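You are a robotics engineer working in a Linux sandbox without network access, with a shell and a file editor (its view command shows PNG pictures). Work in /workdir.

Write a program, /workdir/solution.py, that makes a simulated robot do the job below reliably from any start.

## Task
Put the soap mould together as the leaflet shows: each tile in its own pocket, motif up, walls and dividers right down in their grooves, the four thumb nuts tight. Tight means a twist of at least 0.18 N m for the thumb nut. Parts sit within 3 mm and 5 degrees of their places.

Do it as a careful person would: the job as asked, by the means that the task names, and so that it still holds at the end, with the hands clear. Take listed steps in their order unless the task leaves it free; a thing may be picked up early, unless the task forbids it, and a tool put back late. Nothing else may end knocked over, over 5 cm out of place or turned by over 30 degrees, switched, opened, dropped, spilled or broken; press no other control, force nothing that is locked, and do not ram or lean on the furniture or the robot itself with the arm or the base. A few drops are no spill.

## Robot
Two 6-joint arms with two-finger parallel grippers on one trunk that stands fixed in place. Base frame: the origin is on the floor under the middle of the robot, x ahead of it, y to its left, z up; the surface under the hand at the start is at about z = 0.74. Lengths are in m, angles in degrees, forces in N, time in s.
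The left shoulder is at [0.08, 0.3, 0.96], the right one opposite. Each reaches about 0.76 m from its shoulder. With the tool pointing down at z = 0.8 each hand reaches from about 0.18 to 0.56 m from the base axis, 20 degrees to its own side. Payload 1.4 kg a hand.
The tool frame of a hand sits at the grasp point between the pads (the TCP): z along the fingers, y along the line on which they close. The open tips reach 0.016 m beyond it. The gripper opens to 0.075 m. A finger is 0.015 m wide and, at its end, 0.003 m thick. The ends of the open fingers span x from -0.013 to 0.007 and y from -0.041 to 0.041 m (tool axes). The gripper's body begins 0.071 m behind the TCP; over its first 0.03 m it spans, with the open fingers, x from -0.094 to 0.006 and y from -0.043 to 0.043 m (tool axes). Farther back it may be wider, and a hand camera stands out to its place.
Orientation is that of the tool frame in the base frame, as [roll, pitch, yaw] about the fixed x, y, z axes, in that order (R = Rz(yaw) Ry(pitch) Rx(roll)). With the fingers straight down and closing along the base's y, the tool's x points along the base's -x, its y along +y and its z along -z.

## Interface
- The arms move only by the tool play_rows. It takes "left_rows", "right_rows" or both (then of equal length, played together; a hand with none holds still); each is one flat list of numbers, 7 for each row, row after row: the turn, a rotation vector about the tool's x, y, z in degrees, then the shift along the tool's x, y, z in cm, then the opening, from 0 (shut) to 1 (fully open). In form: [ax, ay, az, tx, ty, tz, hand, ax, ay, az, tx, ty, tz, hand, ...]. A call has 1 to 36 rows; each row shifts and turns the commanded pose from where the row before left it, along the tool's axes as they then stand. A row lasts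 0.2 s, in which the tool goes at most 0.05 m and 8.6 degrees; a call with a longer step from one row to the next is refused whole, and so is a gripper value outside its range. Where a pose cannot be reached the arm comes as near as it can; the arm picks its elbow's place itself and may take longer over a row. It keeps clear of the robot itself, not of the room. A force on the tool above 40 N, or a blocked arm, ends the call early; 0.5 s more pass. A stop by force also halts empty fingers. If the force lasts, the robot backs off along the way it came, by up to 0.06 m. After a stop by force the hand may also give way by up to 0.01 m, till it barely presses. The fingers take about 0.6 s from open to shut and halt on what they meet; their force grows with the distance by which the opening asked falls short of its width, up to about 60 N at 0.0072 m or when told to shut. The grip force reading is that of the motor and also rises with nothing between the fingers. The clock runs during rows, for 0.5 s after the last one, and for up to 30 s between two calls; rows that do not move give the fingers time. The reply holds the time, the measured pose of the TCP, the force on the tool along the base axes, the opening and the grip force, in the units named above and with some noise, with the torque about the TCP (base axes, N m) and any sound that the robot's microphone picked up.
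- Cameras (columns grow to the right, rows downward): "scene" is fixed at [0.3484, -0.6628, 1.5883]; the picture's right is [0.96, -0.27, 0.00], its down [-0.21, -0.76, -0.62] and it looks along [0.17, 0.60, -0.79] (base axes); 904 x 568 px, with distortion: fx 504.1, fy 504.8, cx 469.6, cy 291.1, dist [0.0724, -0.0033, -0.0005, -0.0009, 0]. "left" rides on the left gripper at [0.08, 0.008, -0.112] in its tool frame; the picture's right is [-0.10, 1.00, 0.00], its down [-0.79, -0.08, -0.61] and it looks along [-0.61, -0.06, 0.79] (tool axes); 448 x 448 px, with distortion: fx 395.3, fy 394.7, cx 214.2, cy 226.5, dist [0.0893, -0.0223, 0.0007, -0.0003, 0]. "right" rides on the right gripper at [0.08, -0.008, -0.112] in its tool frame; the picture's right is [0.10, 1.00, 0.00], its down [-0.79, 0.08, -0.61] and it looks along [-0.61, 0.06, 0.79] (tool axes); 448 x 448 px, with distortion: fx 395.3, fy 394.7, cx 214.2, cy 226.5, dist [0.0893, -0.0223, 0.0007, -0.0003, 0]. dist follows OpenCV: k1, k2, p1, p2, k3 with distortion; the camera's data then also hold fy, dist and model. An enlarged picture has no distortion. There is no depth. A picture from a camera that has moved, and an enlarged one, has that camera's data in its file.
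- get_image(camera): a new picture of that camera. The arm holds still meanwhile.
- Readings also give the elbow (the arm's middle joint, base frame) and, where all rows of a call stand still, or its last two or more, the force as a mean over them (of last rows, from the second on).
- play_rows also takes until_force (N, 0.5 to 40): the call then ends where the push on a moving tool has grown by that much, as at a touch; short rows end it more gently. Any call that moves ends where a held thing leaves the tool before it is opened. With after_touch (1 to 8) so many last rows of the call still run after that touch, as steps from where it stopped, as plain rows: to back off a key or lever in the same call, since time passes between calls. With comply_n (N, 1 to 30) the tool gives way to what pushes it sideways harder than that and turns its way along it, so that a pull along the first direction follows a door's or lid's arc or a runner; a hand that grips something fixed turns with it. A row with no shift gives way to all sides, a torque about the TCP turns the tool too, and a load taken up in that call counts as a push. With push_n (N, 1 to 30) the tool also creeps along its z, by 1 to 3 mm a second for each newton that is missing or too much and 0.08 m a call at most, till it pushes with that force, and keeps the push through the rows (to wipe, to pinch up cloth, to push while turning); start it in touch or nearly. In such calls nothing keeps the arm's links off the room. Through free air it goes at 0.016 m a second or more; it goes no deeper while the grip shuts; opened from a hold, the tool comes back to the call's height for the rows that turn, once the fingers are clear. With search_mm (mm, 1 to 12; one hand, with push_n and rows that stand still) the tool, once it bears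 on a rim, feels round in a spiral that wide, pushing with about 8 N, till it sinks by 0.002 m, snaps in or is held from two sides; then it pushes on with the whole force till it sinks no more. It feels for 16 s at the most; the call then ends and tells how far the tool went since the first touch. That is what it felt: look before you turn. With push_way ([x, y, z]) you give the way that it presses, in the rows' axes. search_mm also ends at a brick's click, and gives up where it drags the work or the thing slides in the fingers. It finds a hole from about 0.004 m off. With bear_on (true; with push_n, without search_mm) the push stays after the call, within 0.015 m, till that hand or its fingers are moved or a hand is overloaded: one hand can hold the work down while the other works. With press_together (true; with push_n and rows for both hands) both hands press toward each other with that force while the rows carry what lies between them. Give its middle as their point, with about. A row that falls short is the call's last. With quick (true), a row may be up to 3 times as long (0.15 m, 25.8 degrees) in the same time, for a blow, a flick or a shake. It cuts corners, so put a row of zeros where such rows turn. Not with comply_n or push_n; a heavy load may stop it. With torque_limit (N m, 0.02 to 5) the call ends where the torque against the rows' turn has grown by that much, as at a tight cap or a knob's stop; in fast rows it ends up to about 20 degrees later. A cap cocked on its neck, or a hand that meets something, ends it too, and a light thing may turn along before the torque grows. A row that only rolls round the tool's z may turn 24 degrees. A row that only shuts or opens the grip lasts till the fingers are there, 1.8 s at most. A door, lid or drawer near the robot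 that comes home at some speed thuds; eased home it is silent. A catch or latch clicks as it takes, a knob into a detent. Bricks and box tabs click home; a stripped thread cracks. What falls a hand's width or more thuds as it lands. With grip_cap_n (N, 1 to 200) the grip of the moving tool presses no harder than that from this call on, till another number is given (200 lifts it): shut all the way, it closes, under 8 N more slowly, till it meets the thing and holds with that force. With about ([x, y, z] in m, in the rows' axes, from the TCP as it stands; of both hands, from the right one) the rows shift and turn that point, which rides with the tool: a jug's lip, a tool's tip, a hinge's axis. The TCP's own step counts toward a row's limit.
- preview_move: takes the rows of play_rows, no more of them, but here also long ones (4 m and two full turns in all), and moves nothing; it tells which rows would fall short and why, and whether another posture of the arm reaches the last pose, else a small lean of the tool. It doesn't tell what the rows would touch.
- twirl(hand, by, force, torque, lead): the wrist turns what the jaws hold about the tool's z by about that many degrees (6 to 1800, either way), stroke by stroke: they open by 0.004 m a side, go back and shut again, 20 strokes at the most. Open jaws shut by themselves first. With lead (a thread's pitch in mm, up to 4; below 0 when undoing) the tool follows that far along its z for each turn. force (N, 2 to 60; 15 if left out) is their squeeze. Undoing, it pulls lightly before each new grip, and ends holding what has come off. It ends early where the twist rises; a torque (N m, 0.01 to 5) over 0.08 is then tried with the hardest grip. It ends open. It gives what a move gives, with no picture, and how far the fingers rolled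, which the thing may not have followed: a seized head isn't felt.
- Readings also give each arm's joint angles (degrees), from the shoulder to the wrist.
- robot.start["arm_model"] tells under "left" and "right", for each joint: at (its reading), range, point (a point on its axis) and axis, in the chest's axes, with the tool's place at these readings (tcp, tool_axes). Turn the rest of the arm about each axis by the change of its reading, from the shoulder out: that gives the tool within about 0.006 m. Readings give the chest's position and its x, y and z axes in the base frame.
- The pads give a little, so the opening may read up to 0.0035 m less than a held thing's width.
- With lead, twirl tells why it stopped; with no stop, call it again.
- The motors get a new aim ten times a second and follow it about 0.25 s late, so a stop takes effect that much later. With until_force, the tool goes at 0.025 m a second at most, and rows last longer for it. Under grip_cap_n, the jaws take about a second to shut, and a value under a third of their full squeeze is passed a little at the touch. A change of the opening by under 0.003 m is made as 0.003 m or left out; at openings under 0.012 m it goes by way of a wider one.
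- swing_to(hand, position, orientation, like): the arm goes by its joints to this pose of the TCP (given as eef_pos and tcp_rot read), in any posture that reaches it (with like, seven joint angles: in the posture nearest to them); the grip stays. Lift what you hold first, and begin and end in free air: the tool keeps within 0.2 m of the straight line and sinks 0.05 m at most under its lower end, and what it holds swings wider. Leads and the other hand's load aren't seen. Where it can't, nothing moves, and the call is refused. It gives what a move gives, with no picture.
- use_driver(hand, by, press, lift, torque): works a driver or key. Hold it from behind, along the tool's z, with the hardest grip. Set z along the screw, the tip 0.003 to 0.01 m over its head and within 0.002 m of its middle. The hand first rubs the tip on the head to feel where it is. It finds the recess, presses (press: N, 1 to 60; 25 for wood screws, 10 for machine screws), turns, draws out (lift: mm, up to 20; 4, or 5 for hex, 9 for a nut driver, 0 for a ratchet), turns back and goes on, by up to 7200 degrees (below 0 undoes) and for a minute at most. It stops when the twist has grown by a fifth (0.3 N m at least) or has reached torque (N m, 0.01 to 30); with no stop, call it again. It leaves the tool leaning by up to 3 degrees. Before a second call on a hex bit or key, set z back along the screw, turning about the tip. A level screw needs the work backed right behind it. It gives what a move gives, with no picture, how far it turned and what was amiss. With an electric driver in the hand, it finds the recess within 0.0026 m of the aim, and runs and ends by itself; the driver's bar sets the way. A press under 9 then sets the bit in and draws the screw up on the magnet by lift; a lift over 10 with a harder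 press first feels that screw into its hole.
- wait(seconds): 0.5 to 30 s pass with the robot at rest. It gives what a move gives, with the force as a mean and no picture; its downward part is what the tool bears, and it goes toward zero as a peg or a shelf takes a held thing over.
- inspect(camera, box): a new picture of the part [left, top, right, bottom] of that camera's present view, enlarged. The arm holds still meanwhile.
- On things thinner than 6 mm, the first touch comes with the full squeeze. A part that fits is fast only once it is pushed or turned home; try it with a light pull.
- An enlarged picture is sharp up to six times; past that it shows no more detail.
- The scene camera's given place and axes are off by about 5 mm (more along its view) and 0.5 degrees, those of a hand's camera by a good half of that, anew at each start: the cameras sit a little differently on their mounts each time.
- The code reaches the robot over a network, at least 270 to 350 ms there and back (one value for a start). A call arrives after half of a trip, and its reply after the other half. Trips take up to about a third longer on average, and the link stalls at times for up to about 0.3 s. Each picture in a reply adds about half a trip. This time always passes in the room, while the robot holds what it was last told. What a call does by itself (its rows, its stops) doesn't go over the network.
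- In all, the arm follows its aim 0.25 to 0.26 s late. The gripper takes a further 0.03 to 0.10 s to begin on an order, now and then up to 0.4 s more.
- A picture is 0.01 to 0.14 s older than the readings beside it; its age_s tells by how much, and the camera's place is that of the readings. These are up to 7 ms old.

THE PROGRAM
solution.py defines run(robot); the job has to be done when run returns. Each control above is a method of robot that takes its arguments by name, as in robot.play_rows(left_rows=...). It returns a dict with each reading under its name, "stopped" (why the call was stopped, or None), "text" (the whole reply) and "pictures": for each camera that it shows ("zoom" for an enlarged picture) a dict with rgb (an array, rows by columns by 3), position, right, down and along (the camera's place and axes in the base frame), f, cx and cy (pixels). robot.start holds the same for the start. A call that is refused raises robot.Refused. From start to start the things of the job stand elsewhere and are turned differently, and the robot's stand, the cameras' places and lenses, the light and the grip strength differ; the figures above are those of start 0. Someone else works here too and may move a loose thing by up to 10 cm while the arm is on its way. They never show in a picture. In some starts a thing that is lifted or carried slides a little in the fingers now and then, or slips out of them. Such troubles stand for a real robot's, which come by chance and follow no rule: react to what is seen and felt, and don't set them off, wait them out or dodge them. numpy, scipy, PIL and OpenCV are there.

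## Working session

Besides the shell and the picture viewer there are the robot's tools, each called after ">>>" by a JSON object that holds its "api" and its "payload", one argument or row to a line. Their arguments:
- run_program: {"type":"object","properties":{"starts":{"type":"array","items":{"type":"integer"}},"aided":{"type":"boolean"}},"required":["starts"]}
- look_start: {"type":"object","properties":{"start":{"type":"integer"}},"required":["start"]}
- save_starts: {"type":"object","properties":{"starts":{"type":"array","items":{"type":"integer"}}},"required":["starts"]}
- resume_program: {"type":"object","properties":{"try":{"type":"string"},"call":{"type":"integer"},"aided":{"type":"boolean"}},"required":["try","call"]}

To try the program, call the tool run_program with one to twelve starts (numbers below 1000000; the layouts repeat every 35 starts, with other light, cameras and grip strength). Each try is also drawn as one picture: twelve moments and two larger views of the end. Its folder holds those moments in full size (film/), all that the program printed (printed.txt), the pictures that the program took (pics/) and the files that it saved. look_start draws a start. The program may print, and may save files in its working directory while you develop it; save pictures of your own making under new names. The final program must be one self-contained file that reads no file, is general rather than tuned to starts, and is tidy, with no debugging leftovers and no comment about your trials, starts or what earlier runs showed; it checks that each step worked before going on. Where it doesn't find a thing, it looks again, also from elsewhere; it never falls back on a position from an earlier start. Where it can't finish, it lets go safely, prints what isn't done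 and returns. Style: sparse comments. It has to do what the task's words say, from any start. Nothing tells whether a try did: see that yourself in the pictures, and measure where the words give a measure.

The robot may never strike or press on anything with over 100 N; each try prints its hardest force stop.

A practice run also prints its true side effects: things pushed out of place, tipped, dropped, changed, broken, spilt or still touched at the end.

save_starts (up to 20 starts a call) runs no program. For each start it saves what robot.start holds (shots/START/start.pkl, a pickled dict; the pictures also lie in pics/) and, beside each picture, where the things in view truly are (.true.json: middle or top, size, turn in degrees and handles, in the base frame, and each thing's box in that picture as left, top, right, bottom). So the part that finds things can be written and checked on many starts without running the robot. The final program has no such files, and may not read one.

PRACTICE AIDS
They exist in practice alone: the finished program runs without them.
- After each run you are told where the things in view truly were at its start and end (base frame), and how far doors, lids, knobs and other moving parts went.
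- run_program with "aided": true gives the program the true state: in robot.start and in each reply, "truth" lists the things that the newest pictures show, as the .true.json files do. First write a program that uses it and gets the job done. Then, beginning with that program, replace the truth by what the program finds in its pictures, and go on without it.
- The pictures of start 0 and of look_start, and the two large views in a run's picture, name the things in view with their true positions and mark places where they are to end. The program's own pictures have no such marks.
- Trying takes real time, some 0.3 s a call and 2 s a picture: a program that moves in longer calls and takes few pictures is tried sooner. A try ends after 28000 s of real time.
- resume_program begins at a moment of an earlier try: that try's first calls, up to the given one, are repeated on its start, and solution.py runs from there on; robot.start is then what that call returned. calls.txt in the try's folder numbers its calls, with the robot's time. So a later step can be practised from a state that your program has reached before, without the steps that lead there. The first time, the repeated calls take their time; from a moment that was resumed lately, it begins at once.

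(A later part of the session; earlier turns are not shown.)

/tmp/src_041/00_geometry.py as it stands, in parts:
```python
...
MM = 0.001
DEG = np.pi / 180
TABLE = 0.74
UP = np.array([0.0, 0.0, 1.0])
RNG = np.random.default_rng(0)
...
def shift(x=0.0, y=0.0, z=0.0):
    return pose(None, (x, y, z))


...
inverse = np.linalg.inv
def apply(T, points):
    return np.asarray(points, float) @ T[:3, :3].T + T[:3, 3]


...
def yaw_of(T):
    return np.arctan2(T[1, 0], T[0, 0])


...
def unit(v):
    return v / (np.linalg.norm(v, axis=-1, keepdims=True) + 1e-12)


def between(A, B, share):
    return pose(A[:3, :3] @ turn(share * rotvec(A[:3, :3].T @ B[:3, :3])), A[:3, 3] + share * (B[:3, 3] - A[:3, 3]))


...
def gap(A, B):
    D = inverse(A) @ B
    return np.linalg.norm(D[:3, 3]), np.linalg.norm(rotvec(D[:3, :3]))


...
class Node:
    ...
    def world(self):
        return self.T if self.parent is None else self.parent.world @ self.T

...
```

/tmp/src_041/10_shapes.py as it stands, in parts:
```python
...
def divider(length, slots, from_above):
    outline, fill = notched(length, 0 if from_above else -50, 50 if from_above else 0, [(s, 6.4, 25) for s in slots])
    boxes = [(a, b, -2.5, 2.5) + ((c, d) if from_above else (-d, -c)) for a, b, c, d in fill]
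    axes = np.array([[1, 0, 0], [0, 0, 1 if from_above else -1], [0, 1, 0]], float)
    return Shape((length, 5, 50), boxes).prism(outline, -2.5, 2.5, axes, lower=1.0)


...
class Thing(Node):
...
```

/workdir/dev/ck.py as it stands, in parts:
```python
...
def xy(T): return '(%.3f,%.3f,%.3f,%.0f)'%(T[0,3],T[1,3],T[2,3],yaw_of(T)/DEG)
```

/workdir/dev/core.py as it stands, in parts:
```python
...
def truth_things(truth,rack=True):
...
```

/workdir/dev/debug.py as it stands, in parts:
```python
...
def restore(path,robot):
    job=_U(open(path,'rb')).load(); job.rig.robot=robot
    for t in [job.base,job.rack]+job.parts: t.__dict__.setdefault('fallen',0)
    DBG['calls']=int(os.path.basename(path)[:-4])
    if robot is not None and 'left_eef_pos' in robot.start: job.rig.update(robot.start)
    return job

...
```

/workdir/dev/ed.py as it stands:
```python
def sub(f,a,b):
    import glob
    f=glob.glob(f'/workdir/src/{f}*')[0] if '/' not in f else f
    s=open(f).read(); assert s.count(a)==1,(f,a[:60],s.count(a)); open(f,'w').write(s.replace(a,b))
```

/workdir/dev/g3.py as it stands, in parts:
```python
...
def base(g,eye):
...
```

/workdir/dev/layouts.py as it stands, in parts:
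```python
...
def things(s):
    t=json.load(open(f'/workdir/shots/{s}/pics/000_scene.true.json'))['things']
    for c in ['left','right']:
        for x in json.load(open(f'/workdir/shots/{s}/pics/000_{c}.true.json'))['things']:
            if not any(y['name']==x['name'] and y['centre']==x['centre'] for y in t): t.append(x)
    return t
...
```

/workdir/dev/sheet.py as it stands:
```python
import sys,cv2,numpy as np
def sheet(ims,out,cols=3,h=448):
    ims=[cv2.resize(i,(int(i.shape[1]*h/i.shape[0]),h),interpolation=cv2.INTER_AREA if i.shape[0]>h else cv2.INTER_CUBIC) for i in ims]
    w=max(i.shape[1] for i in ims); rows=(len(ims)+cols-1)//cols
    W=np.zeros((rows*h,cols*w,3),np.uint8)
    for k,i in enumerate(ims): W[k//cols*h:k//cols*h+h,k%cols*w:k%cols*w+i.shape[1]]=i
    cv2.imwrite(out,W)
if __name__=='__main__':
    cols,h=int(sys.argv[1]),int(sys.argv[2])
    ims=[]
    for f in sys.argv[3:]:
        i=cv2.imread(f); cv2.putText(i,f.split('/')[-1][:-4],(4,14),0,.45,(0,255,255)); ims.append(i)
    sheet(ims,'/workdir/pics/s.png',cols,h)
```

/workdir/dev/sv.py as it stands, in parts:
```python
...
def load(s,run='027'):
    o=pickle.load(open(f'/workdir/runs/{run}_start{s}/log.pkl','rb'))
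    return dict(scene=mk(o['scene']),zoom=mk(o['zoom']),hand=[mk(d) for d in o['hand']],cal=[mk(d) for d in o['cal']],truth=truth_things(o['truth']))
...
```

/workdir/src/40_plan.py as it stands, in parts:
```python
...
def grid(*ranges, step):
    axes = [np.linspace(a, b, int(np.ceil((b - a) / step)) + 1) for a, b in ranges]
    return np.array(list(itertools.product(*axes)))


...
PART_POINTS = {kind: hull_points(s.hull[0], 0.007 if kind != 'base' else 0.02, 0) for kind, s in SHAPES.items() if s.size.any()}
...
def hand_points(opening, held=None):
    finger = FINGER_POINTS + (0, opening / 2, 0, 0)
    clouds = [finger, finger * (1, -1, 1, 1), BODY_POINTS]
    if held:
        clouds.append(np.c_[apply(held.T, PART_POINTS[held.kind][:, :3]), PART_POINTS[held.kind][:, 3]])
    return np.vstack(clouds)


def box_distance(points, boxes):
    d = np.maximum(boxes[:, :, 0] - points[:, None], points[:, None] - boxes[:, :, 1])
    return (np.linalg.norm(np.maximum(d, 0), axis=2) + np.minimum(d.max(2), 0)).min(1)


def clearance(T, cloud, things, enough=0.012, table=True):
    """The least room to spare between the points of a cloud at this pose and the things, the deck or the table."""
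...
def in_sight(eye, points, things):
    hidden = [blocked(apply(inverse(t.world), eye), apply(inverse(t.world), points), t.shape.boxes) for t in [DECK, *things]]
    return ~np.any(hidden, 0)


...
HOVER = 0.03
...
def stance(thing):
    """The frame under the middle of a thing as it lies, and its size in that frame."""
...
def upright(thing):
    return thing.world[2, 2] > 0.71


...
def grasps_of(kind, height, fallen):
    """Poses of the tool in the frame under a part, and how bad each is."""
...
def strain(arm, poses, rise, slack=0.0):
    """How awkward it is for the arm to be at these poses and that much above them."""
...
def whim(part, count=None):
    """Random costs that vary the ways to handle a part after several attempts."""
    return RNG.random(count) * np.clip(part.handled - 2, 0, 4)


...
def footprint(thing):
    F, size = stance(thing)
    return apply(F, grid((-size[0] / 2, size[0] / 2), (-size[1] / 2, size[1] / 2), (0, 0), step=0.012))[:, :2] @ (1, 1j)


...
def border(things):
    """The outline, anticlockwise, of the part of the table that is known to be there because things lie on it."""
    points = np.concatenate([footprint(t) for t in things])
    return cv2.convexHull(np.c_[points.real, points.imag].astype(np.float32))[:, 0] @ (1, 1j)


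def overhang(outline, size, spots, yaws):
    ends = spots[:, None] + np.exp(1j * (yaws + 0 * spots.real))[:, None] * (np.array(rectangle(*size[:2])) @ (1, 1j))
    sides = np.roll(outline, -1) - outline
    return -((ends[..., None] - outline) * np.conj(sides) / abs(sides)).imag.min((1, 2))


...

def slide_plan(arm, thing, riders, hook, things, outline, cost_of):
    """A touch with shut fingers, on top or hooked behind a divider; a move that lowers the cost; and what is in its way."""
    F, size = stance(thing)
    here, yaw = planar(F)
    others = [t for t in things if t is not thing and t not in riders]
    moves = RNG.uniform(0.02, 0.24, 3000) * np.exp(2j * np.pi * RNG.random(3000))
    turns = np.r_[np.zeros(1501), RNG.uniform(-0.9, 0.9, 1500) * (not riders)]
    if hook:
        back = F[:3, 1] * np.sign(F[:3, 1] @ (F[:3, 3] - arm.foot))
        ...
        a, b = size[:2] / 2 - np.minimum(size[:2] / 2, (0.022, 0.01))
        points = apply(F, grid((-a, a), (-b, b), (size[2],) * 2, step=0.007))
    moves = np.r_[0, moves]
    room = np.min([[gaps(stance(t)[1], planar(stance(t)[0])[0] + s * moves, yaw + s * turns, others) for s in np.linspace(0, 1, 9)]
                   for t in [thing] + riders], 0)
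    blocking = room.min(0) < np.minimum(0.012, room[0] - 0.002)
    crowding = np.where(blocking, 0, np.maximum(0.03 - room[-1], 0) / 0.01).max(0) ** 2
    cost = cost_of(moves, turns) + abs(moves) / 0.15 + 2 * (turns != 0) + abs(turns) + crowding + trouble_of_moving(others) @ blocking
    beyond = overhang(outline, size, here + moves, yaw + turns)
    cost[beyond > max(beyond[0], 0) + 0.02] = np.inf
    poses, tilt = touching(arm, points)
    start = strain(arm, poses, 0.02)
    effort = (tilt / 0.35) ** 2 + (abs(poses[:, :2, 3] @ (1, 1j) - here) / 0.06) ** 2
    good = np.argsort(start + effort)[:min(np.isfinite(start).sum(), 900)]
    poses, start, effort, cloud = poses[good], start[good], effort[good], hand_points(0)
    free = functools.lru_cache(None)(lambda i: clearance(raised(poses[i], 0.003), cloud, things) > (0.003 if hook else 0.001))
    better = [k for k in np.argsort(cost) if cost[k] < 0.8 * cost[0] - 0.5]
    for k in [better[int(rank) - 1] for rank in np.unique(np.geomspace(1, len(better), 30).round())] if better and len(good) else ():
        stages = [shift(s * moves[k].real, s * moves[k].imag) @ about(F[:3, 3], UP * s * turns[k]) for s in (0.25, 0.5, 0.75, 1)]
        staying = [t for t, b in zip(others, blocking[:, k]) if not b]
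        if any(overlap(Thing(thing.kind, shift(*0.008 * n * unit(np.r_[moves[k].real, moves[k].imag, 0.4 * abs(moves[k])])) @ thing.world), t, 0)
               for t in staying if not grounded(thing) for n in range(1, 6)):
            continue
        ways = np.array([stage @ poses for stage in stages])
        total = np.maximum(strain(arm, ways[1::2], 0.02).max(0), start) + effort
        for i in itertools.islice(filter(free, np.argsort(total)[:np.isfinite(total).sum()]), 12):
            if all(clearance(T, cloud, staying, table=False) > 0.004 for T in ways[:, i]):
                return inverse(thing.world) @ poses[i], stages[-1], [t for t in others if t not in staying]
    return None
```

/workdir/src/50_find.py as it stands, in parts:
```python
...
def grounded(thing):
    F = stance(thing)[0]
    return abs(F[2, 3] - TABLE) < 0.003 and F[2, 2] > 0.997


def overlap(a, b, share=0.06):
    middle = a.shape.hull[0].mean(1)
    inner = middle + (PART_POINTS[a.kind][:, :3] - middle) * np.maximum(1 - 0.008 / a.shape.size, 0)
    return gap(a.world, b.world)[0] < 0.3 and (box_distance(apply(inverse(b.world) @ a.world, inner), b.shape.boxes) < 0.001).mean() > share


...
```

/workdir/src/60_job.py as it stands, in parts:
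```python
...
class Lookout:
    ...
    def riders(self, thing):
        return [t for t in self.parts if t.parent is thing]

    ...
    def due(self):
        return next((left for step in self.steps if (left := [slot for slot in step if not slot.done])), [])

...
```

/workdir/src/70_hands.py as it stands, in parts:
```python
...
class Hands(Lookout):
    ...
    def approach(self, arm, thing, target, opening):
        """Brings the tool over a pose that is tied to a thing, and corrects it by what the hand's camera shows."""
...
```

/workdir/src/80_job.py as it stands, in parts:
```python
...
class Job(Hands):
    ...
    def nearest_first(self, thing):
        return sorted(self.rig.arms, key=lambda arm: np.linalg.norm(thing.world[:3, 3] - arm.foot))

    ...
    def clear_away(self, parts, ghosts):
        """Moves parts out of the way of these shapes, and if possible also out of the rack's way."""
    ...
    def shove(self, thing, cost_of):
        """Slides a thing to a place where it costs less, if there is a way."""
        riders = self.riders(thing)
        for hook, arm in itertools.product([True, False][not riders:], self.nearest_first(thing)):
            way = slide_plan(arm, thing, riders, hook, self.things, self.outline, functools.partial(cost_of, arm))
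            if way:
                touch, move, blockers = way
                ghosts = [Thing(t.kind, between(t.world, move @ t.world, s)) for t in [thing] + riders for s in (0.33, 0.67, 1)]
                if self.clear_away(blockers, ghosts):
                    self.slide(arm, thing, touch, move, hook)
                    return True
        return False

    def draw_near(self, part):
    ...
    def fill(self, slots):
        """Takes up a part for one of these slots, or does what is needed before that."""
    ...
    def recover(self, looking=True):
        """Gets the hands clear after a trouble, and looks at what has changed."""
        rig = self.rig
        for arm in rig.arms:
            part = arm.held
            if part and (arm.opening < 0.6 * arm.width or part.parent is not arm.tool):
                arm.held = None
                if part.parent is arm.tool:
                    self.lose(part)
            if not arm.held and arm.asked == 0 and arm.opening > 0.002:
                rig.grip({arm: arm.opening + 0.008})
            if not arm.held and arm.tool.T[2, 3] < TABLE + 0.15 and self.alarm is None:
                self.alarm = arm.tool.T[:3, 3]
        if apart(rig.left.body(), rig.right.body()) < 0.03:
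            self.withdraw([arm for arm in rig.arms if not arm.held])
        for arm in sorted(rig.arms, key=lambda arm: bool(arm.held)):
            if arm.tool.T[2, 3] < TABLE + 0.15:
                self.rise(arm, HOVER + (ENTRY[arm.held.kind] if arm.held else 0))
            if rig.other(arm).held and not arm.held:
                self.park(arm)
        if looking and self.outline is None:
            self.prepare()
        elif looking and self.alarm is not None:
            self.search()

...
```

```bash
cd /workdir; sed -n 272,290p src/40_plan.py; cat dev/q10.py; cat dev/debug.py dev/main.py dev/o.py
```

```text
    @functools.lru_cache(maxsize=None)
    def take(l, g):
        options = []
        for spare in np.array([0.018, 0.011, 0.006]) if not offered else ():
            opening = min(widths[g] + spare + 0.02 * abs(leans[l]), WIDEST)
            cloud = hand_points(opening)
            if clearance(poses[l, g], hand_points(opening + 0.02), [lying], table=False) < 0.001 or clearance(poses[l, g], cloud, []) < 0:
                break
            options.append((min(clearance(poses[l, g], cloud, others, table=False), spare / 2 - 0.0005), opening))
            if options[-1][0] > 0.005:
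                break
        return (1, min(widths[g] + 0.022, WIDEST)) if offered else max(options, default=(-1, 0))

    @functools.lru_cache(maxsize=None)
    def give(k, g):
        cloud = hand_points(widths[g] + 0.003)
        return 1 if goals is None else clearance(ends[k, g], cloud, others, table=False) * (clearance(ends[k, g], cloud, []) > -0.0005)

from ck import *
job=restore.__globals__['_U'](open('/tmp/lean.pkl','rb')).load()
cd=[t for t in job.parts if t.kind=='cross divider']
for t in cd:
    for arm in job.rig.arms:
        w=plan(arm,t,job.things); print(t.parent,arm.name,w and (w.cost,w.opening))
class Done(Exception): pass
def slide(arm,thing,touch,move,hook): print('slide',arm.name,xy(thing.world),(thing.world@touch)[:3,2:].T.round(3),(move@thing.world)[:3,3]-thing.world[:3,3],yaw_of(move)/DEG,hook); raise Done
job.slide=slide; job.pick=lambda w: print('pick',w.part.name,w.cost)
job.hand_over=lambda *a: print('handover',a[0].cost,a[1].cost)
t0=time.time()
try: job.fill(job.due())
except Done: pass
print(time.time()-t0)
t=cd[1]; F,size=stance(t); print(F.round(3),size, overlap(t,job.rack,0), overlap(t,cd[0],0))
r=slide_plan(job.rig.left,t,[],False,job.things,job.outline,lambda m,tu:0*m.real); print(r and (r[1]@t.world-t.world)[:3,3])
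# ======== development only
import pickle, time, os, traceback
np.set_printoptions(precision=2, suppress=True, linewidth=170)
DBG = dict(calls=0, fits=0, t0=time.time())
def say(*a): print(f"[{DBG['calls']} {time.time()-DBG['t0']:.0f}s]", *a, flush=True)
def tw(T): return to_twist(T)*[1e3,1e3,1e3,57.3,57.3,57.3]
class Tap:
    def __init__(s, robot): s._r=robot; s.start=robot.start; s.Refused=robot.Refused; s.truth={}
    def __getattr__(s, name):
        def call(**k):
            r=getattr(s._r,name)(**k); DBG['calls']+=1
            if r.get('stopped'): say('STOPPED',name,r['stopped'])
            if name=='play_rows':
                L=[l for l in r['text'].split('\n') if l.strip() and not l.startswith(('left_','right_','chest','truth','t:'))]
                key=''.join(c for c in ' '.join(L) if not c.isdigit() and c not in '.-')
                DBG.setdefault('texts',{}); DBG['texts'][key]=DBG['texts'].get(key,0)+1
                if DBG['texts'][key]<=2 or any(w in key for w in('short','sound','thud','clear')): say('TEXT',L)
            if 'truth' in r: DBG['truth']=r['truth']
            return r
        return call
def overlay(view,edges):
    im=view.rgb[...,::-1].copy()
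    for e in edges:
        if e.view is not view: continue
        for u,c,o in zip(e.uv,e.clear,e.offset):
            x,y=np.round(u).astype(int)
            if x>=0 and y>=0: im[y:y+2,x:x+2]=(255,0,255) if c>.2 and abs(o)<1 else (255,255,0)
    return im
_refine=Fit.refine
def refine(self,*a,**k):
    _refine(self,*a,**k)
    import sys
    who=sys._getframe(1).f_code.co_name
    if who in DBG.get('quiet',()): return self
    DBG['fits']+=1; os.makedirs('fits',exist_ok=True)
    cv2.imwrite(f"fits/{DBG['calls']:04d}_{who}.jpg",np.hstack([cv2.resize(overlay(v,self.edges),None,fx=448/v.rgb.shape[0],fy=448/v.rgb.shape[0]) for v in self.views]))
    moved={n:tw(inverse(self.start[n])@n.T) for n in self.priors}
    main=[t for t in self.things if t in self.priors and (t.parent is None or not isinstance(t.parent,Thing))][:3]
    say(' fit',who,'%.2f/%d'%self.support(),'|'.join(f"{t.name} %.2f/%d {moved[t].round(1)}"%self.support(t) for t in main),*[moved[n].round(1) for n in moved if not isinstance(n,Thing)])
    return self
Fit.refine=refine
_play=Rig.play
def play(self,paths,**o):
    r=_play(self,paths,**o)
    if 'torque_limit' in o or o.get('grip_cap_n')==12:
        for arm in paths: say('  twist',*o.values(),self.reply[arm.name+'_moment'],'w %.1f'%(arm.opening*1e3),self.reply[arm.name+'_finger_force'])
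    if 'push_n' in o or DBG.get('verbose'):
        for arm,p in paths.items(): say('  play',arm.name,len(p),'pos',arm.tool.T[:3,3]*1e3,'off',(arm.read[:3,3]-p[-1][:3,3])*1e3,(rotvec(arm.read[:3,:3]@p[-1][:3,:3].T)/DEG).round(1),'F',self.reply[arm.name+'_ft_force'],'w %.1f'%(arm.opening*1e3))
    return r
Rig.play=play
def truth_things(truth):
    out=[]
    for t in truth:
        n=t['name']; kind={'mould base':'base','clamp bar':'bar','thumb nut':'nut'}.get(n,'tile' if 'tile' in n else n)
        out.append(Thing(kind,flat(*t['centre'][:2],t['foot_top_z'][0],(t['yaw']+90*(kind=='tile'))*DEG),n.split()[0] if kind=='tile' else kind))
    return out
def checkpoint(job):
    r=job.rig.robot; job.rig.robot=None; rep=job.rig.reply; job.rig.reply=None
    os.makedirs('ck',exist_ok=True); open(f"ck/{DBG['calls']}.pkl",'wb').write(dumps(job)); job.rig.robot=r; job.rig.reply=rep
import io
class _P(pickle.Pickler):
    def persistent_id(s,o):
        if isinstance(o,type) and o.__name__ in globals() and globals()[o.__name__] is o: return ('c',o.__name__)
        if isinstance(o,Shape): return ('s',[k for k,v in SHAPES.items() if v is o][0])
    def reducer_override(s,o):
        if not isinstance(o,type) and type(o).__name__ in globals() and globals()[type(o).__name__] is type(o) and hasattr(o,'__dict__'):
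            import copyreg; return copyreg._reconstructor,(type(o),object,None),o.__dict__
        return NotImplemented
class _U(pickle.Unpickler):
    def persistent_load(s,p): return globals()[p[1]] if p[0]=='c' else SHAPES[p[1]]
def dumps(o): b=io.BytesIO(); _P(b).dump(o); return b.getvalue()
def restore(path,robot):
    job=_U(open(path,'rb')).load(); job.rig.robot=robot
    for t in [job.base,job.rack]+job.parts: t.__dict__.setdefault('fallen',0)
    DBG['calls']=int(os.path.basename(path)[:-4])
    if robot is not None and 'left_eef_pos' in robot.start: job.rig.update(robot.start)
    return job

def resume(robot):
    import glob
    t=robot.start['t'] if 't' in robot.start else float(robot.start['text'].split('t: ')[1].split()[0])
    if t==0: return None
    best=[]
    for f in glob.glob('/workdir/runs/*/ck/*.pkl'):
        n=int(os.path.basename(f)[:-4]); c=os.path.dirname(f)+'/../calls.txt'
        if not os.path.exists(c): continue
        for l in open(c):
            w=l.split()
            if w and w[0]==str(n) and abs(float(w[1])-t)<0.06: best.append(f)
    f=sorted(best)[-1]; job=restore(f,robot); say('resumed',f); return job
# ======== dev main
import resource, sys, builtins
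DBG['quiet']=('examine','find_mount')
def xy(T): return '(%.3f,%.3f,%.3f,%.0f)'%(T[0,3],T[1,3],T[2,3],yaw_of(T)/DEG)
def show(a):
    if isinstance(a,Arm): return a.name
    if isinstance(a,Thing): return a.name+xy(a.world)
    if isinstance(a,Slot): return 'slot '+a.name
    if isinstance(a,Plan): return f'{a.arm.name} {show(a.part)} cost {a.cost:.1f} lean {a.lean/DEG:.0f} tilt {np.arccos(-a.grasp[2,2])/DEG:.0f} at {a.grasp[0,3]*1e3:.0f} open {a.opening*1e3:.0f}'
    if isinstance(a,np.ndarray) and a.shape==(4,4): return xy(a)
    return ''
def logged(name):
    f=getattr(Job,name)
    def g(self,*a,**k):
        say('>',name,*map(show,a))
        try: return f(self,*a,**k)
        except Trouble as e:
            if not hasattr(e,'told'): e.told=1; say('!! in',name,e)
            raise
    setattr(Job,name,g)
for _n in 'spot_base calibrate search pick put_down hand_over place tighten slide drag_base arrange recover lose return_rack bring stand_up scrutinise draw_near'.split(): logged(_n)
_misfit=Job.misfit
def misfit(self,part,where):
    m=_misfit(self,part,where); s='misfit %s'%tw(inverse(self.base.world@where)@part.world).round(1)
    if s!=DBG.get('last') and m[0]<0.03: say('  ',s,'xy %.1f z %.1f..%.1f'%tuple(np.array(m)*1e3))
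    DBG['last']=s; return m
Job.misfit=misfit
_search=Job.search
def search(self,*a,**k):
    before=set(self.things); _search(self,*a,**k); say('  found',*[show(t) for t in self.things if t not in before],'LOST',[t.name for t in self.lost()])
Job.search=search
_advance=Job.advance
class Stop(BaseException): pass
def advance(self):
    checkpoint(self)
    if DBG.get('until') and DBG['until'](self) or time.time()-DBG['t0']>DBG.get('limit',1e9): raise Stop
    return _advance(self)
Job.advance=advance
def run(robot):
    robot=Tap(robot); job=resume(robot) or Job(robot)
    try: job.work()
    except Stop: say('stop')
    except Exception: traceback.print_exc(file=sys.stdout)
    say('END',sum(s.done for s in job.slots),'done; MB',resource.getrusage(0).ru_maxrss//1024,'cpu %.0f'%time.process_time())
    print(' '*2100+'.')
DBG['limit']=6500
```

```bash
cd /workdir; cat dev/ck.py; ls /tmp/lean.pkl; cd dev; timeout 500 python q10.py
```

```text
from core import *
exec(open('/workdir/dev/debug.py').read().replace('Fit.refine=refine','').replace('Rig.play=play',''))
def ck(run,start,n): return restore(f'/workdir/runs/{run}_start{start}/ck/{n}.pkl',None)
def xy(T): return '(%.3f,%.3f,%.3f,%.0f)'%(T[0,3],T[1,3],T[2,3],yaw_of(T)/DEG)
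/tmp/lean.pkl
<core.Thing object at 0x7f27673c1010> left None
<core.Thing object at 0x7f27673c1010> right None
None left None
None right NoneTraceback (most recent call last):
  File "/workdir/dev/q10.py", line 12, in <module>
    try: job.fill(job.due())
         ~~~~~~~~^^^^^^^^^^^
  File "/workdir/src/80_job.py", line 177, in fill
    raise Trouble(f'no hand can bring the {pairs[0][1].name} to its place')
core.Trouble: no hand can bring the cross divider to its place
```

```bash
cd /workdir; ls runs/041_start91/ | head -20; ls runs/041_start91/film | head -20; cat dev/near.py; cat dev/fs.sh
```

```text
calls.txt
ck
film
film.png
fits
pics
printed.txt
solution.py
00_0s.png
01_84s.png
02_250s.png
03_494s.png
04_850s.png
05_1171s.png
06_1780s.png
07_2476s.png
08_3063s.png
09_3598s.png
10_4469s.png
11_5145s.png
# near.py run start x y z from to [n] : crops of the hand pictures around a point (from/to = call numbers)
import sys,glob,json,cv2,numpy as np,os
sys.path.insert(0,'/workdir/dev'); from sheet import sheet
run,start=sys.argv[1:3]; p=np.array(list(map(float,sys.argv[3:6]))); a,b=map(int,sys.argv[6:8]); n=int(sys.argv[8]) if len(sys.argv)>8 else 8
R=float(os.environ.get('R',0.05)); out=[]; d=f'/workdir/runs/{run}_start{start}/'
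calls=[int(l.split()[0]) for l in open(d+'calls.txt') if 'get_image' in l or 'inspect' in l]
files=sorted(glob.glob(d+'pics/*.json'),key=lambda f:int(f.split('/')[-1].split('_')[0]))[3:]
for k,f in zip(calls[len(calls)-len(files):] if len(files)<len(calls) else calls,files):
    if not a<=k<=b: continue
    j=json.load(open(f)); d=p-np.array(j['position']); z=d@j['along']
    if z<0.05: continue
    u,v=j['cx']+j['f']*(d@j['right'])/z,j['cy']+j['f']*(d@j['down'])/z
    if 40<u<408 and 40<v<330: out.append((z,k,f,u,v,j['f']*R/z))
ims=[]
for z,k,f,u,v,r in sorted(sorted(out)[:n],key=lambda o:o[1]):
    i=cv2.getRectSubPix(cv2.imread(f[:-5]+'.png'),(int(2*r),int(2*r)),(u,v)); i=cv2.resize(i,(300,300),interpolation=cv2.INTER_CUBIC); cv2.putText(i,str(k)+f[:-5].split('_')[-1][0],(4,14),0,.45,(0,255,255)); ims.append(i)
sheet(ims,'/workdir/pics/s.png',4,300)
#!/bin/bash
# fs.sh cols h run start n1 n2 ... : sheet of fit pictures
c=$1; h=$2; d=/workdir/runs/$3_start$4/fits; shift 4
python /workdir/dev/sheet.py $c $h $(for n in "$@"; do ls $d/$(printf %04d $n)_*; done)
```

```bash
cd /workdir/dev; cat > q11.py <<'EOF'
from ck import *
job=restore.__globals__['_U'](open('/tmp/lean.pkl','rb')).load()
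cd=[t for t in job.parts if t.kind=='cross divider']
print(xy(job.rack.world), xy(job.base.world))
for t in cd: print(t.parent is job.rack, (inverse(job.rack.world)@t.world).round(3))
print([ (t.name,xy(t.world)) for t in job.things if t.parent is None])
t=cd[1]
for arm in job.rig.arms:
    lying=t; F,(_,width,height)=stance(t)
    print('upright',upright(t),F.round(3),width,height)
    tips=np.interp(height/MM,(5,18,50),(1,6,33))
    grasps,cost=grasps_of(t.kind,round(tips,1),True)
    poses=F@grasps
    s=strain(arm,poses,HOVER)
    print(arm.name,len(poses),np.isfinite(s).sum())
    others=[o for o in job.things if o is not t]
    res=[]
    for i in np.where(np.isfinite(s))[0]:
        cloud=hand_points(width+0.006)
        res.append((clearance(poses[i],cloud,others,table=False),clearance(poses[i],cloud,[]),clearance(poses[i],hand_points(width+0.026),[lying],table=False),grasps[i][0,3],s[i]))
    res.sort(reverse=True); print(np.array(res[:8]).round(4))
EOF
python q11.py
```

```text
(0.508,0.301,0.740,81) (0.442,0.031,0.740,-92)
True [[ 1.    0.    0.    0.  ]
 [-0.    1.    0.04  0.  ]
 [ 0.   -0.04  1.    0.01]
 [ 0.    0.    0.    1.  ]]
False [[ 1.   -0.    0.   -0.01]
 [-0.    0.51  0.86 -0.04]
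 [-0.   -0.86  0.51  0.02]
 [ 0.    0.    0.    1.  ]]
[('base', '(0.442,0.031,0.740,-92)'), ('rack', '(0.508,0.301,0.740,81)'), ('bar', '(0.735,0.048,0.740,-112)'), ('bar', '(0.697,-0.243,0.740,-140)'), ('nut', '(0.510,0.417,0.740,77)'), ('nut', '(0.359,-0.129,0.740,-0)'), ('nut', '(0.468,-0.438,0.740,-7)'), ('nut', '(0.433,0.427,0.740,84)'), ('cross divider', '(0.551,0.285,0.759,81)')]
upright False [[ 0.16 -0.85  0.5   0.53]
 [ 0.99  0.14 -0.08  0.29]
 [-0.    0.51  0.86  0.77]
 [ 0.    0.    0.    1.  ]] 0.05 0.005
left 300 0
[]
upright False [[ 0.16 -0.85  0.5   0.53]
 [ 0.99  0.14 -0.08  0.29]
 [-0.    0.51  0.86  0.77]
 [ 0.    0.    0.    1.  ]] 0.05 0.005
right 300 0
[]
```

```bash
cd /workdir; cat dev/ed.py; PYTHONPATH=dev python - <<'EOF'
from ed import sub
sub('40','''    """A touch with shut fingers, on top or hooked behind a divider; a move that lowers the cost; and what is in its way."""''',
'''    """A touch with shut fingers, on top or behind a divider or an end; a move that lowers the cost; and what is in its way."""''')
sub('40','''    turns = np.r_[np.zeros(1501), RNG.uniform(-0.9, 0.9, 1500) * (not riders)]
    if hook:
        back = F[:3, 1] * np.sign(F[:3, 1] @ (F[:3, 3] - arm.foot))
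        first = min((t.world[:3, 3] - F[:3, 3]) @ back for t in riders)
        if first > 0.02:
            return None
        points = [F[:3, 3] + back * (first + d) + UP * 0.041 + F[:3, 0] * 0.006 * s for d in (0.016, 0.02, 0.024) for s in (-1, 0, 1)]
        moves = abs(moves) * complex(*-back[:2]) * np.exp(0.1j * np.angle(moves))
    else:
        a, b = size[:2] / 2 - np.minimum(size[:2] / 2, (0.022, 0.01))
        points = apply(F, grid((-a, a), (-b, b), (size[2],) * 2, step=0.007))
    moves = np.r_[0, moves]
''','''    turns = np.r_[np.zeros(1501), RNG.uniform(-0.9, 0.9, 1500) * (not riders and not hook)]
    if hook and riders:
        back = F[:3, 1] * np.sign(F[:3, 1] @ (F[:3, 3] - arm.foot))
        first = min((t.world[:3, 3] - F[:3, 3]) @ back for t in riders)
        if first > 0.02:
            return None
        points = [F[:3, 3] + back * (first + d) + UP * 0.041 + F[:3, 0] * 0.006 * s for d in (0.016, 0.02, 0.024) for s in (-1, 0, 1)]
    elif hook:
        back = F[:3, 0] * hook
        points = apply(F, grid((0.008, 0.016), (-0.008, 0.008), (0, 0), step=0.004) * hook + size / 2 * (hook, 0, 1)) - UP * 0.008
        points[:, 2] = np.maximum(points[:, 2], TABLE + 0.002)
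    else:
        a, b = size[:2] / 2 - np.minimum(size[:2] / 2, (0.022, 0.01))
        points = apply(F, grid((-a, a), (-b, b), (size[2],) * 2, step=0.007))
    moves = np.r_[0, abs(moves) * np.exp(1j * np.angle(complex(*-back[:2])) + 0.1j * np.angle(moves) * bool(riders)) if hook else moves]
''')
sub('80','''        for hook, arm in itertools.product([True, False][not riders:], self.nearest_first(thing)):''',
'''        for hook, arm in itertools.product((1, 0) if riders else (0,) if grounded(thing) else (1, -1, 0), self.nearest_first(thing)):''')
sub('70','''        """Draws a thing along the table under the shut fingertips, or the rack by a divider."""''','''        """Moves a thing along the table with the shut fingertips, which either press on it or reach behind it."""''')
EOF
cd dev; cat > q12.py <<'EOF'
from ck import *
import core
job=restore.__globals__['_U'](open('/tmp/lean.pkl','rb')).load()
cd=[t for t in job.parts if t.kind=='cross divider']; t=cd[1]
for hook in (1,-1,0):
    t0=time.time()
    r=slide_plan(job.rig.left,t,[],hook,job.things,job.outline,lambda m,tu:0*m.real); print(hook,r and ((r[1]@t.world-t.world)[:3,3],(t.world@r[0])[:3,2:].T.round(3),[b.name for b in r[2]]),time.time()-t0)
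EOF
python q12.py
```

```text
def sub(f,a,b):
    import glob
    f=glob.glob(f'/workdir/src/{f}*')[0] if '/' not in f else f
    s=open(f).read(); assert s.count(a)==1,(f,a[:60],s.count(a)); open(f,'w').write(s.replace(a,b))
1 None 0.684840202331543
-1 None 0.6397860050201416
0 (array([ 0.09, -0.02,  0.  ]), array([[ 0.12, -0.08, -0.99],
       [ 0.52,  0.29,  0.8 ]]), []) 0.707388162612915
```

```bash
cd /workdir/dev; cat > q13.py <<'EOF'
from ck import *
import core,inspect,re
job=restore.__globals__['_U'](open('/tmp/lean.pkl','rb')).load()
cd=[t for t in job.parts if t.kind=='cross divider']; t=cd[1]
src=open('/workdir/src/40_plan.py').read(); src=src[src.index('def slide_plan'):]
src=src.replace("    for k in [better","    print('cost0',cost[0],'better',len(better),'good',len(good),'free',sum(free(i) for i in range(min(200,len(good)))), [(moves[k].round(3),cost[k].round(1)) for k in np.argsort(cost)[:3]], [(t.name) for t,b in zip(others,blocking.any(1)) if b])\n    for k in [better").replace("            continue\n        ways","            print('overlap',moves[k].round(3)); continue\n        ways")
exec(src,core.__dict__)
for hook in (1,-1):
    r=core.slide_plan(job.rig.left,t,[],hook,job.things,job.outline,lambda m,tu:0*m.real); print(hook,r and ((r[1]@t.world-t.world)[:3,3],(t.world@r[0])[:3,2:].T.round(3),[b.name for b in r[2]]))
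EOF
python q13.py
```

```text
cost0 9.0 better 0 good 900 free 25 [(np.complex128(0j), np.float64(9.0)), (np.complex128(-0.003-0.02j), np.float64(9.1)), (np.complex128(-0.003-0.02j), np.float64(9.1))] ['base', 'long divider', 'yellow', 'teal', 'pink', 'long wall', 'end wall']
1 None
cost0 9.0 better 0 good 900 free 11 [(np.complex128(0j), np.float64(9.0)), (np.complex128(0.003+0.02j), np.float64(9.1)), (np.complex128(0.003+0.02j), np.float64(9.1))] ['nut']
-1 None
```

```bash
cd /workdir; cat dev/top.py | head -40; cat dev/layouts.py | head -30; ls shots/21 shots/21/pics; cat dev/core.py
```

```text
from core import *
def top(things,name,outline=None):
    S=900; W=np.full((700,1250,3),255,np.uint8); P=lambda p:(int(625-p[1]*S),int(830-p[0]*S))
    for sg in (1,-1):
        for r in (.5,.65): cv2.polylines(W,[np.array([P((0.06+r*np.cos(a),sg*0.3+r*np.sin(a))) for a in np.linspace(-1.4,1.4,60)])],False,(200,200,255))
    if outline is not None: cv2.polylines(W,[np.array([P((c.real,c.imag)) for c in outline])],True,(0,200,0))
    for t in things:
        F,size=stance(t); cv2.polylines(W,[np.array([P(apply(F,np.r_[c,0])) for c in rectangle(*size[:2])])],True,(0,0,0))
    cv2.imwrite(name,W)
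if __name__=='__main__':
    fs=[]
    for n in sys.argv[1:]:
        top([Thing(k,T) for k,_,T in pickle.load(open(f'/tmp/fail{n}.pkl','rb'))],f'/tmp/top{n}.png'); fs.append(f'/tmp/top{n}.png')
    sheet(2,350,fs)
import json,pickle,numpy as np,cv2
def things(s):
    t=json.load(open(f'/workdir/shots/{s}/pics/000_scene.true.json'))['things']
    for c in ['left','right']:
        for x in json.load(open(f'/workdir/shots/{s}/pics/000_{c}.true.json'))['things']:
            if not any(y['name']==x['name'] and y['centre']==x['centre'] for y in t): t.append(x)
    return t
if __name__=='__main__':
    S=230
    W=np.full((9*190,4*400,3),255,np.uint8)
    for s in range(35):
        ox,oy=(s%4)*400,(s//4)*190
        def P(p): return (int(ox+200-p[1]*S),int(oy+205-p[0]*S))
        for sg in (1,-1):
            pts=[P((0.06+0.52*np.cos(a),sg*0.3+0.52*np.sin(a))) for a in np.linspace(-1.4,1.4,30)]
            cv2.polylines(W,[np.array(pts)],False,(200,200,255))
        for x in things(s):
            a=np.radians(x['yaw']);R=np.array([[np.cos(a),-np.sin(a)],[np.sin(a),np.cos(a)]])
            c=np.array([[1,1],[1,-1],[-1,-1],[-1,1]])*np.array(x['size'][:2])/2@R.T+x['centre'][:2]
            cv2.polylines(W,[np.array([P(p) for p in c])],True,(0,0,0))
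            if x['name']=='mould base': cv2.circle(W,P(R@[0,-0.1]+x['centre'][:2]),3,(0,0,255),-1)
        cv2.putText(W,str(s),(ox+10,oy+30),0,0.7,(255,0,0))
    cv2.imwrite('/workdir/pics/layouts.png',W)
    st={}
    for s in range(35):
        for x in things(s):
            c=x['centre']; st.setdefault(x['name'],[]).append([c[0],c[1],np.hypot(c[0]-.06,c[1]-.3),np.hypot(c[0]-.06,c[1]+.3),x['yaw']%180])
    for k,v in st.items():
        v=np.array(v); print(k,len(v),v.min(0).round(2),v.max(0).round(2))
shots/21:
pics
start.pkl

shots/21/pics:
000_left.json
000_left.png
000_left.true.json
000_right.json
000_right.png
000_right.true.json
000_scene.json
000_scene.png
000_scene.true.json
import sys,pickle,time,glob,json; sys.path.insert(0,'/workdir/dev')
for _f in sorted(glob.glob('/workdir/src/*.py')): exec(compile(open(_f).read(),_f,'exec'))
from sheet import sheet
np.set_printoptions(precision=3,suppress=True,linewidth=170)
def overlay(view,edges,k=1):
    im=view.rgb[...,::-1].copy(); im[view.free==0]=im[view.free==0]//2+np.uint8([40,0,0])
    im=cv2.resize(im,None,fx=k,fy=k,interpolation=cv2.INTER_CUBIC)
    for e in edges:
        if e.view is not view or not len(e.owner): continue
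        if not hasattr(e,'clear'): e.locate({}).measure(1.5)
        for u,c,o in zip(e.uv,e.clear,e.offset):
            x,y=np.round((u+.5)*k-.5).astype(int)
            im[max(y,0):max(y+2,0),max(x,0):max(x+2,0)]=(255,0,255) if c>.2 and abs(o)<1 else (255,255,0)
    return im
def truth_things(truth,rack=True):
    out=[]
    for t in truth:
        n=t['name']; kind={'mould base':'base','clamp bar':'bar','thumb nut':'nut'}.get(n,'tile' if 'tile' in n else n)
        out.append(Thing(kind,flat(*t['centre'][:2],t['foot_top_z'][0],(t['yaw']+90*(kind=='tile'))*DEG),n.split()[0] if kind=='tile' else kind))
    D=[t for t in out if 'divider' in t.kind]
    if rack and len(D)==3:
        T=D[0].T.copy(); T[:3,3]=np.mean([d.T[:3,3] for d in D],0)-(0,0,.006); out.append(Thing('rack',T))
    return out
def tw(T): return to_twist(T)*[1e3,1e3,1e3,57.3,57.3,57.3]
```

```bash
cd /workdir/dev; cat > q14.py <<'EOF'
from core import *
from layouts import things
ims=[]
for s in (21,0,3,6,14,29):
    j=json.load(open(f'/workdir/shots/{s}/pics/000_scene.json')); im=cv2.imread(f'/workdir/shots/{s}/pics/000_scene.png')
    S=300; X,Y=np.meshgrid(np.arange(1.25,0.0,-1/S),np.arange(1.0,-1.0,-1/S),indexing='ij')
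    P=np.stack([X,Y,0*X+.74],-1)-j['position']; z=P@j['along']; u=P@j['right']/z; v=P@j['down']/z; r=u*u+v*v; k=1+j['dist'][0]*r+j['dist'][1]*r*r
    top=cv2.remap(im,(j['cx']+j['f']*u*k).astype('f'),(j['cy']+j['fy']*v*k).astype('f'),1)
    T=truth_things(things(s)); o=border(T)
    cv2.polylines(top,[np.array([((1-c.imag)*S,(1.25-c.real)*S) for c in o]).astype(int)],True,(0,255,0)); cv2.putText(top,str(s),(5,20),0,.7,(0,255,255))
    ims.append(top)
sheet(ims,'/workdir/pics/s.png',2,375)
EOF
python q14.py
```

```text
(no output)
```

View /workdir/pics/s.png

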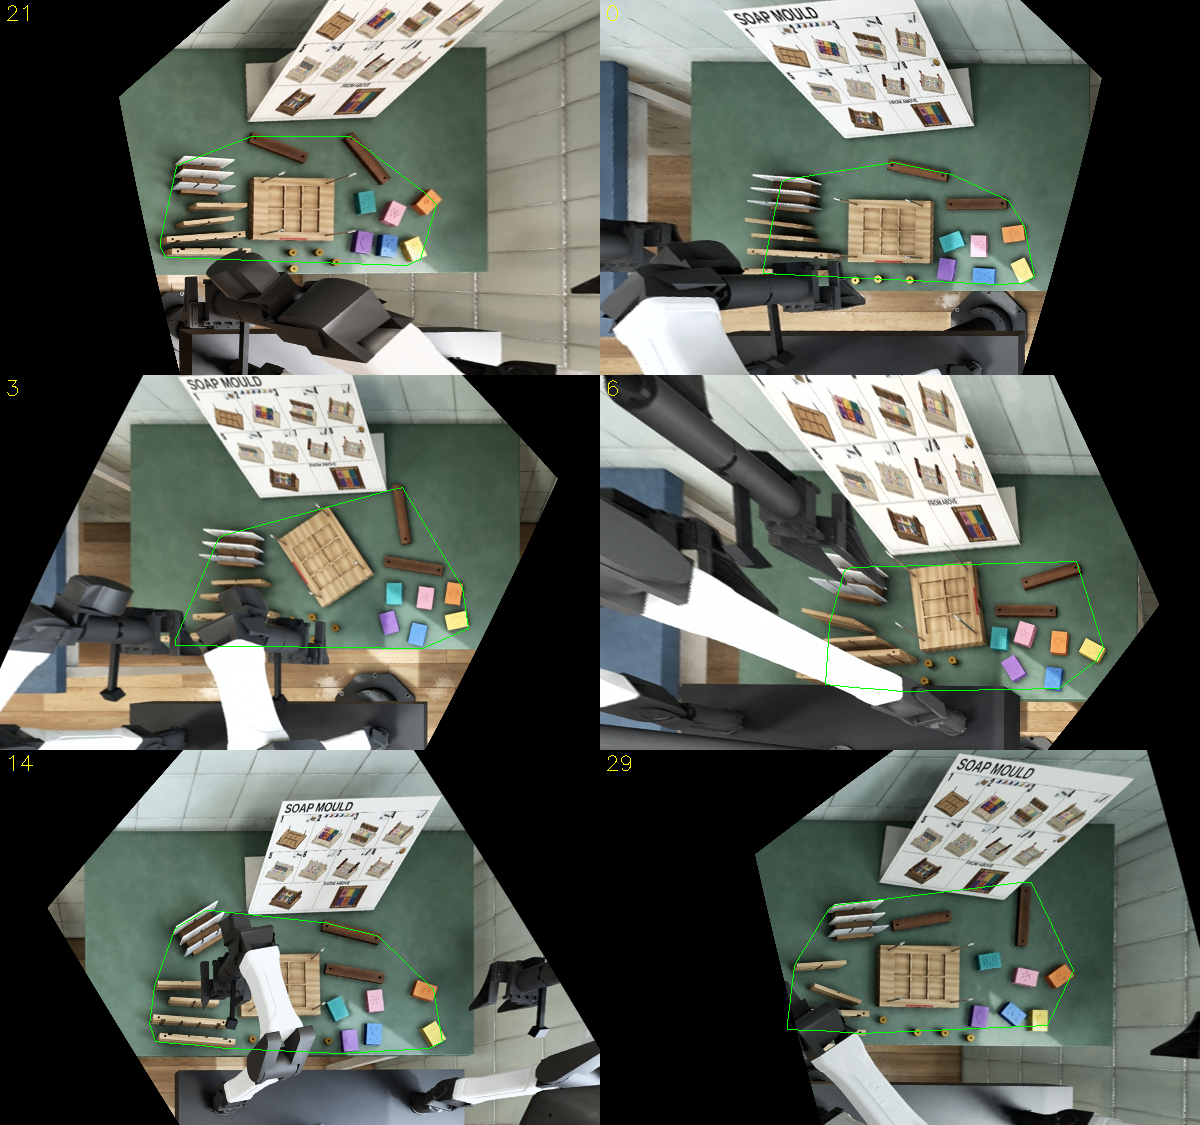

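```bash
cd /workdir; PYTHONPATH=dev python - <<'EOF'
from ed import sub
sub('40','''    """The outline, anticlockwise, of the part of the table that is known to be there because things lie on it."""
    points = np.concatenate([footprint(t) for t in things])
''','''    """The outline, anticlockwise, of the part of the table that the things lie on, with a margin to the left and right."""
    points = np.concatenate([footprint(t) + side for t in things for side in (0.05j, -0.05j)])
''')
sub('40','''        if any(overlap(Thing(thing.kind, shift(*0.008 * n * unit(np.r_[moves[k].real, moves[k].imag, 0.4 * abs(moves[k])])) @ thing.world), t, 0)
               for t in staying if not grounded(thing) for n in range(1, 6)):
            continue
''','''        ahead = F[:3, 3] + 99 * np.r_[moves[k].real, moves[k].imag, 0.4 * abs(moves[k])]
        if not grounded(thing) and in_sight(ahead, inner_points(thing), staying).mean() < 0.9:
            continue
''')
sub('40','''                return inverse(thing.world) @ poses[i], stages[-1], [t for t in others if t not in staying]''',
'''                return cost[k] + total[i] / 4, inverse(thing.world) @ poses[i], stages[-1], [t for t in others if t not in staying]''')
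sub('40','''    """A touch with shut fingers, on top or behind a divider or an end; a move that lowers the cost; and what is in its way."""''',
'''    """A lower cost; the touch with shut fingers, on top or behind a divider or an end, and the move that give it; what is in the way."""''')
sub('40','''    beyond = overhang(outline, size, here + moves, yaw + turns)
''','''    cost += 0 if grounded(thing) else 9 * np.exp(-abs(moves) / 0.04)
    beyond = overhang(outline, size, here + moves, yaw + turns)
''')
sub('50','''def overlap(a, b, share=0.06):
    middle = a.shape.hull[0].mean(1)
    inner = middle + (PART_POINTS[a.kind][:, :3] - middle) * np.maximum(1 - 0.008 / a.shape.size, 0)
    return gap(a.world, b.world)[0] < 0.3 and (box_distance(apply(inverse(b.world) @ a.world, inner), b.shape.boxes) < 0.001).mean() > share
''','''def inner_points(thing):
    middle = thing.shape.hull[0].mean(1)
    return apply(thing.world, middle + (PART_POINTS[thing.kind][:, :3] - middle) * np.maximum(1 - 0.008 / thing.shape.size, 0))


def overlap(a, b, share=0.06):
    return gap(a.world, b.world)[0] < 0.3 and (box_distance(apply(inverse(b.world), inner_points(a)), b.shape.boxes) < 0.001).mean() > share
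''')
sub('80','''        riders = self.riders(thing)
        for hook, arm in itertools.product((1, 0) if riders else (0,) if grounded(thing) else (1, -1, 0), self.nearest_first(thing)):
            way = slide_plan(arm, thing, riders, hook, self.things, self.outline, functools.partial(cost_of, arm))
            if way:
                touch, move, blockers = way
                ghosts = [Thing(t.kind, between(t.world, move @ t.world, s)) for t in [thing] + riders for s in (0.33, 0.67, 1)]
                if self.clear_away(blockers, ghosts):
                    self.slide(arm, thing, touch, move, hook)
                    return True
        return False
''','''        riders, ways = self.riders(thing), []
        for hook, arm in itertools.product((1, 0) if riders else (0,) if grounded(thing) else (1, -1, 0), self.rig.arms):
            way = slide_plan(arm, thing, riders, hook, self.things, self.outline, functools.partial(cost_of, arm))
            ways += [(way[0] + (not hook) * (50 if riders else 3) + 2 * whim(thing), arm, hook, *way[1:])] if way else []
        for _, arm, hook, touch, move, blockers in sorted(ways, key=lambda way: way[0]):
            ghosts = [Thing(t.kind, between(t.world, move @ t.world, s)) for t in [thing] + riders for s in (0.33, 0.67, 1)]
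            if self.clear_away(blockers, ghosts):
                self.slide(arm, thing, touch, move, hook)
                return True
        return False
''')
sub('70','''        rig = self.rig
        T = self.approach(arm, thing, lambda: thing.world @ touch, 0)
''','''        rig = self.rig
        thing.handled += 1
        T = self.approach(arm, thing, lambda: thing.world @ touch, 0)
''')
EOF
cd dev; cat > q12.py <<'EOF'
from ck import *
import core
job=restore.__globals__['_U'](open('/tmp/lean.pkl','rb')).load()
job.outline=border([Thing('nut',shift(c.real,c.imag,TABLE)) for c in job.outline])
cd=[t for t in job.parts if t.kind=='cross divider']; t=cd[1]
for hook in (1,-1,0):
    t0=time.time()
    r=slide_plan(job.rig.left,t,[],hook,job.things,job.outline,lambda m,tu:0*m.real); print(hook,r and (r[0],(r[2]@t.world-t.world)[:3,3],(t.world@r[1])[:3,2:].T.round(3),[b.name for b in r[3]]),time.time()-t0)
class Done(Exception): pass
def slide(arm,thing,touch,move,hook): print('slide',arm.name,xy(thing.world),(thing.world@touch)[:3,2:].T.round(3),(move@thing.world)[:3,3]-thing.world[:3,3],yaw_of(move)/DEG,hook); raise Done
job.slide=slide; job.pick=lambda w: print('pick',w.part.name,w.cost)
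def put_down(arm,goal): print('put',xy(goal))
job.put_down=put_down
job.hand_over=lambda *a: print('handover',a[0].cost,a[1].cost)
t0=time.time()
try: job.fill(job.due())
except Done: pass
print(time.time()-t0)
EOF
python q12.py
```

```text
1 (np.float64(13.157215140662759), array([-0.01, -0.04,  0.  ]), array([[ 0.08,  0.04, -1.  ],
       [ 0.55,  0.37,  0.78]]), []) 0.9078330993652344
-1 (np.float64(12.738519230161263), array([0.02, 0.13, 0.  ]), array([[ 0.05, -0.01, -1.  ],
       [ 0.52,  0.2 ,  0.78]]), ['nut']) 0.9774425029754639
0 (np.float64(1.3670714693565447), array([0.11, 0.09, 0.  ]), array([[ 0.26,  0.  , -0.96],
       [ 0.53,  0.29,  0.79]]), []) 0.8562564849853516
pick nut 0.01261932682802106
put (0.486,0.464,0.740,58)
slide left (0.551,0.285,0.759,81) [[ 0.02 -0.01 -1.  ]
 [ 0.52  0.2   0.78]] [0.02 0.09 0.  ] 0.0 -1
5.358726739883423
```

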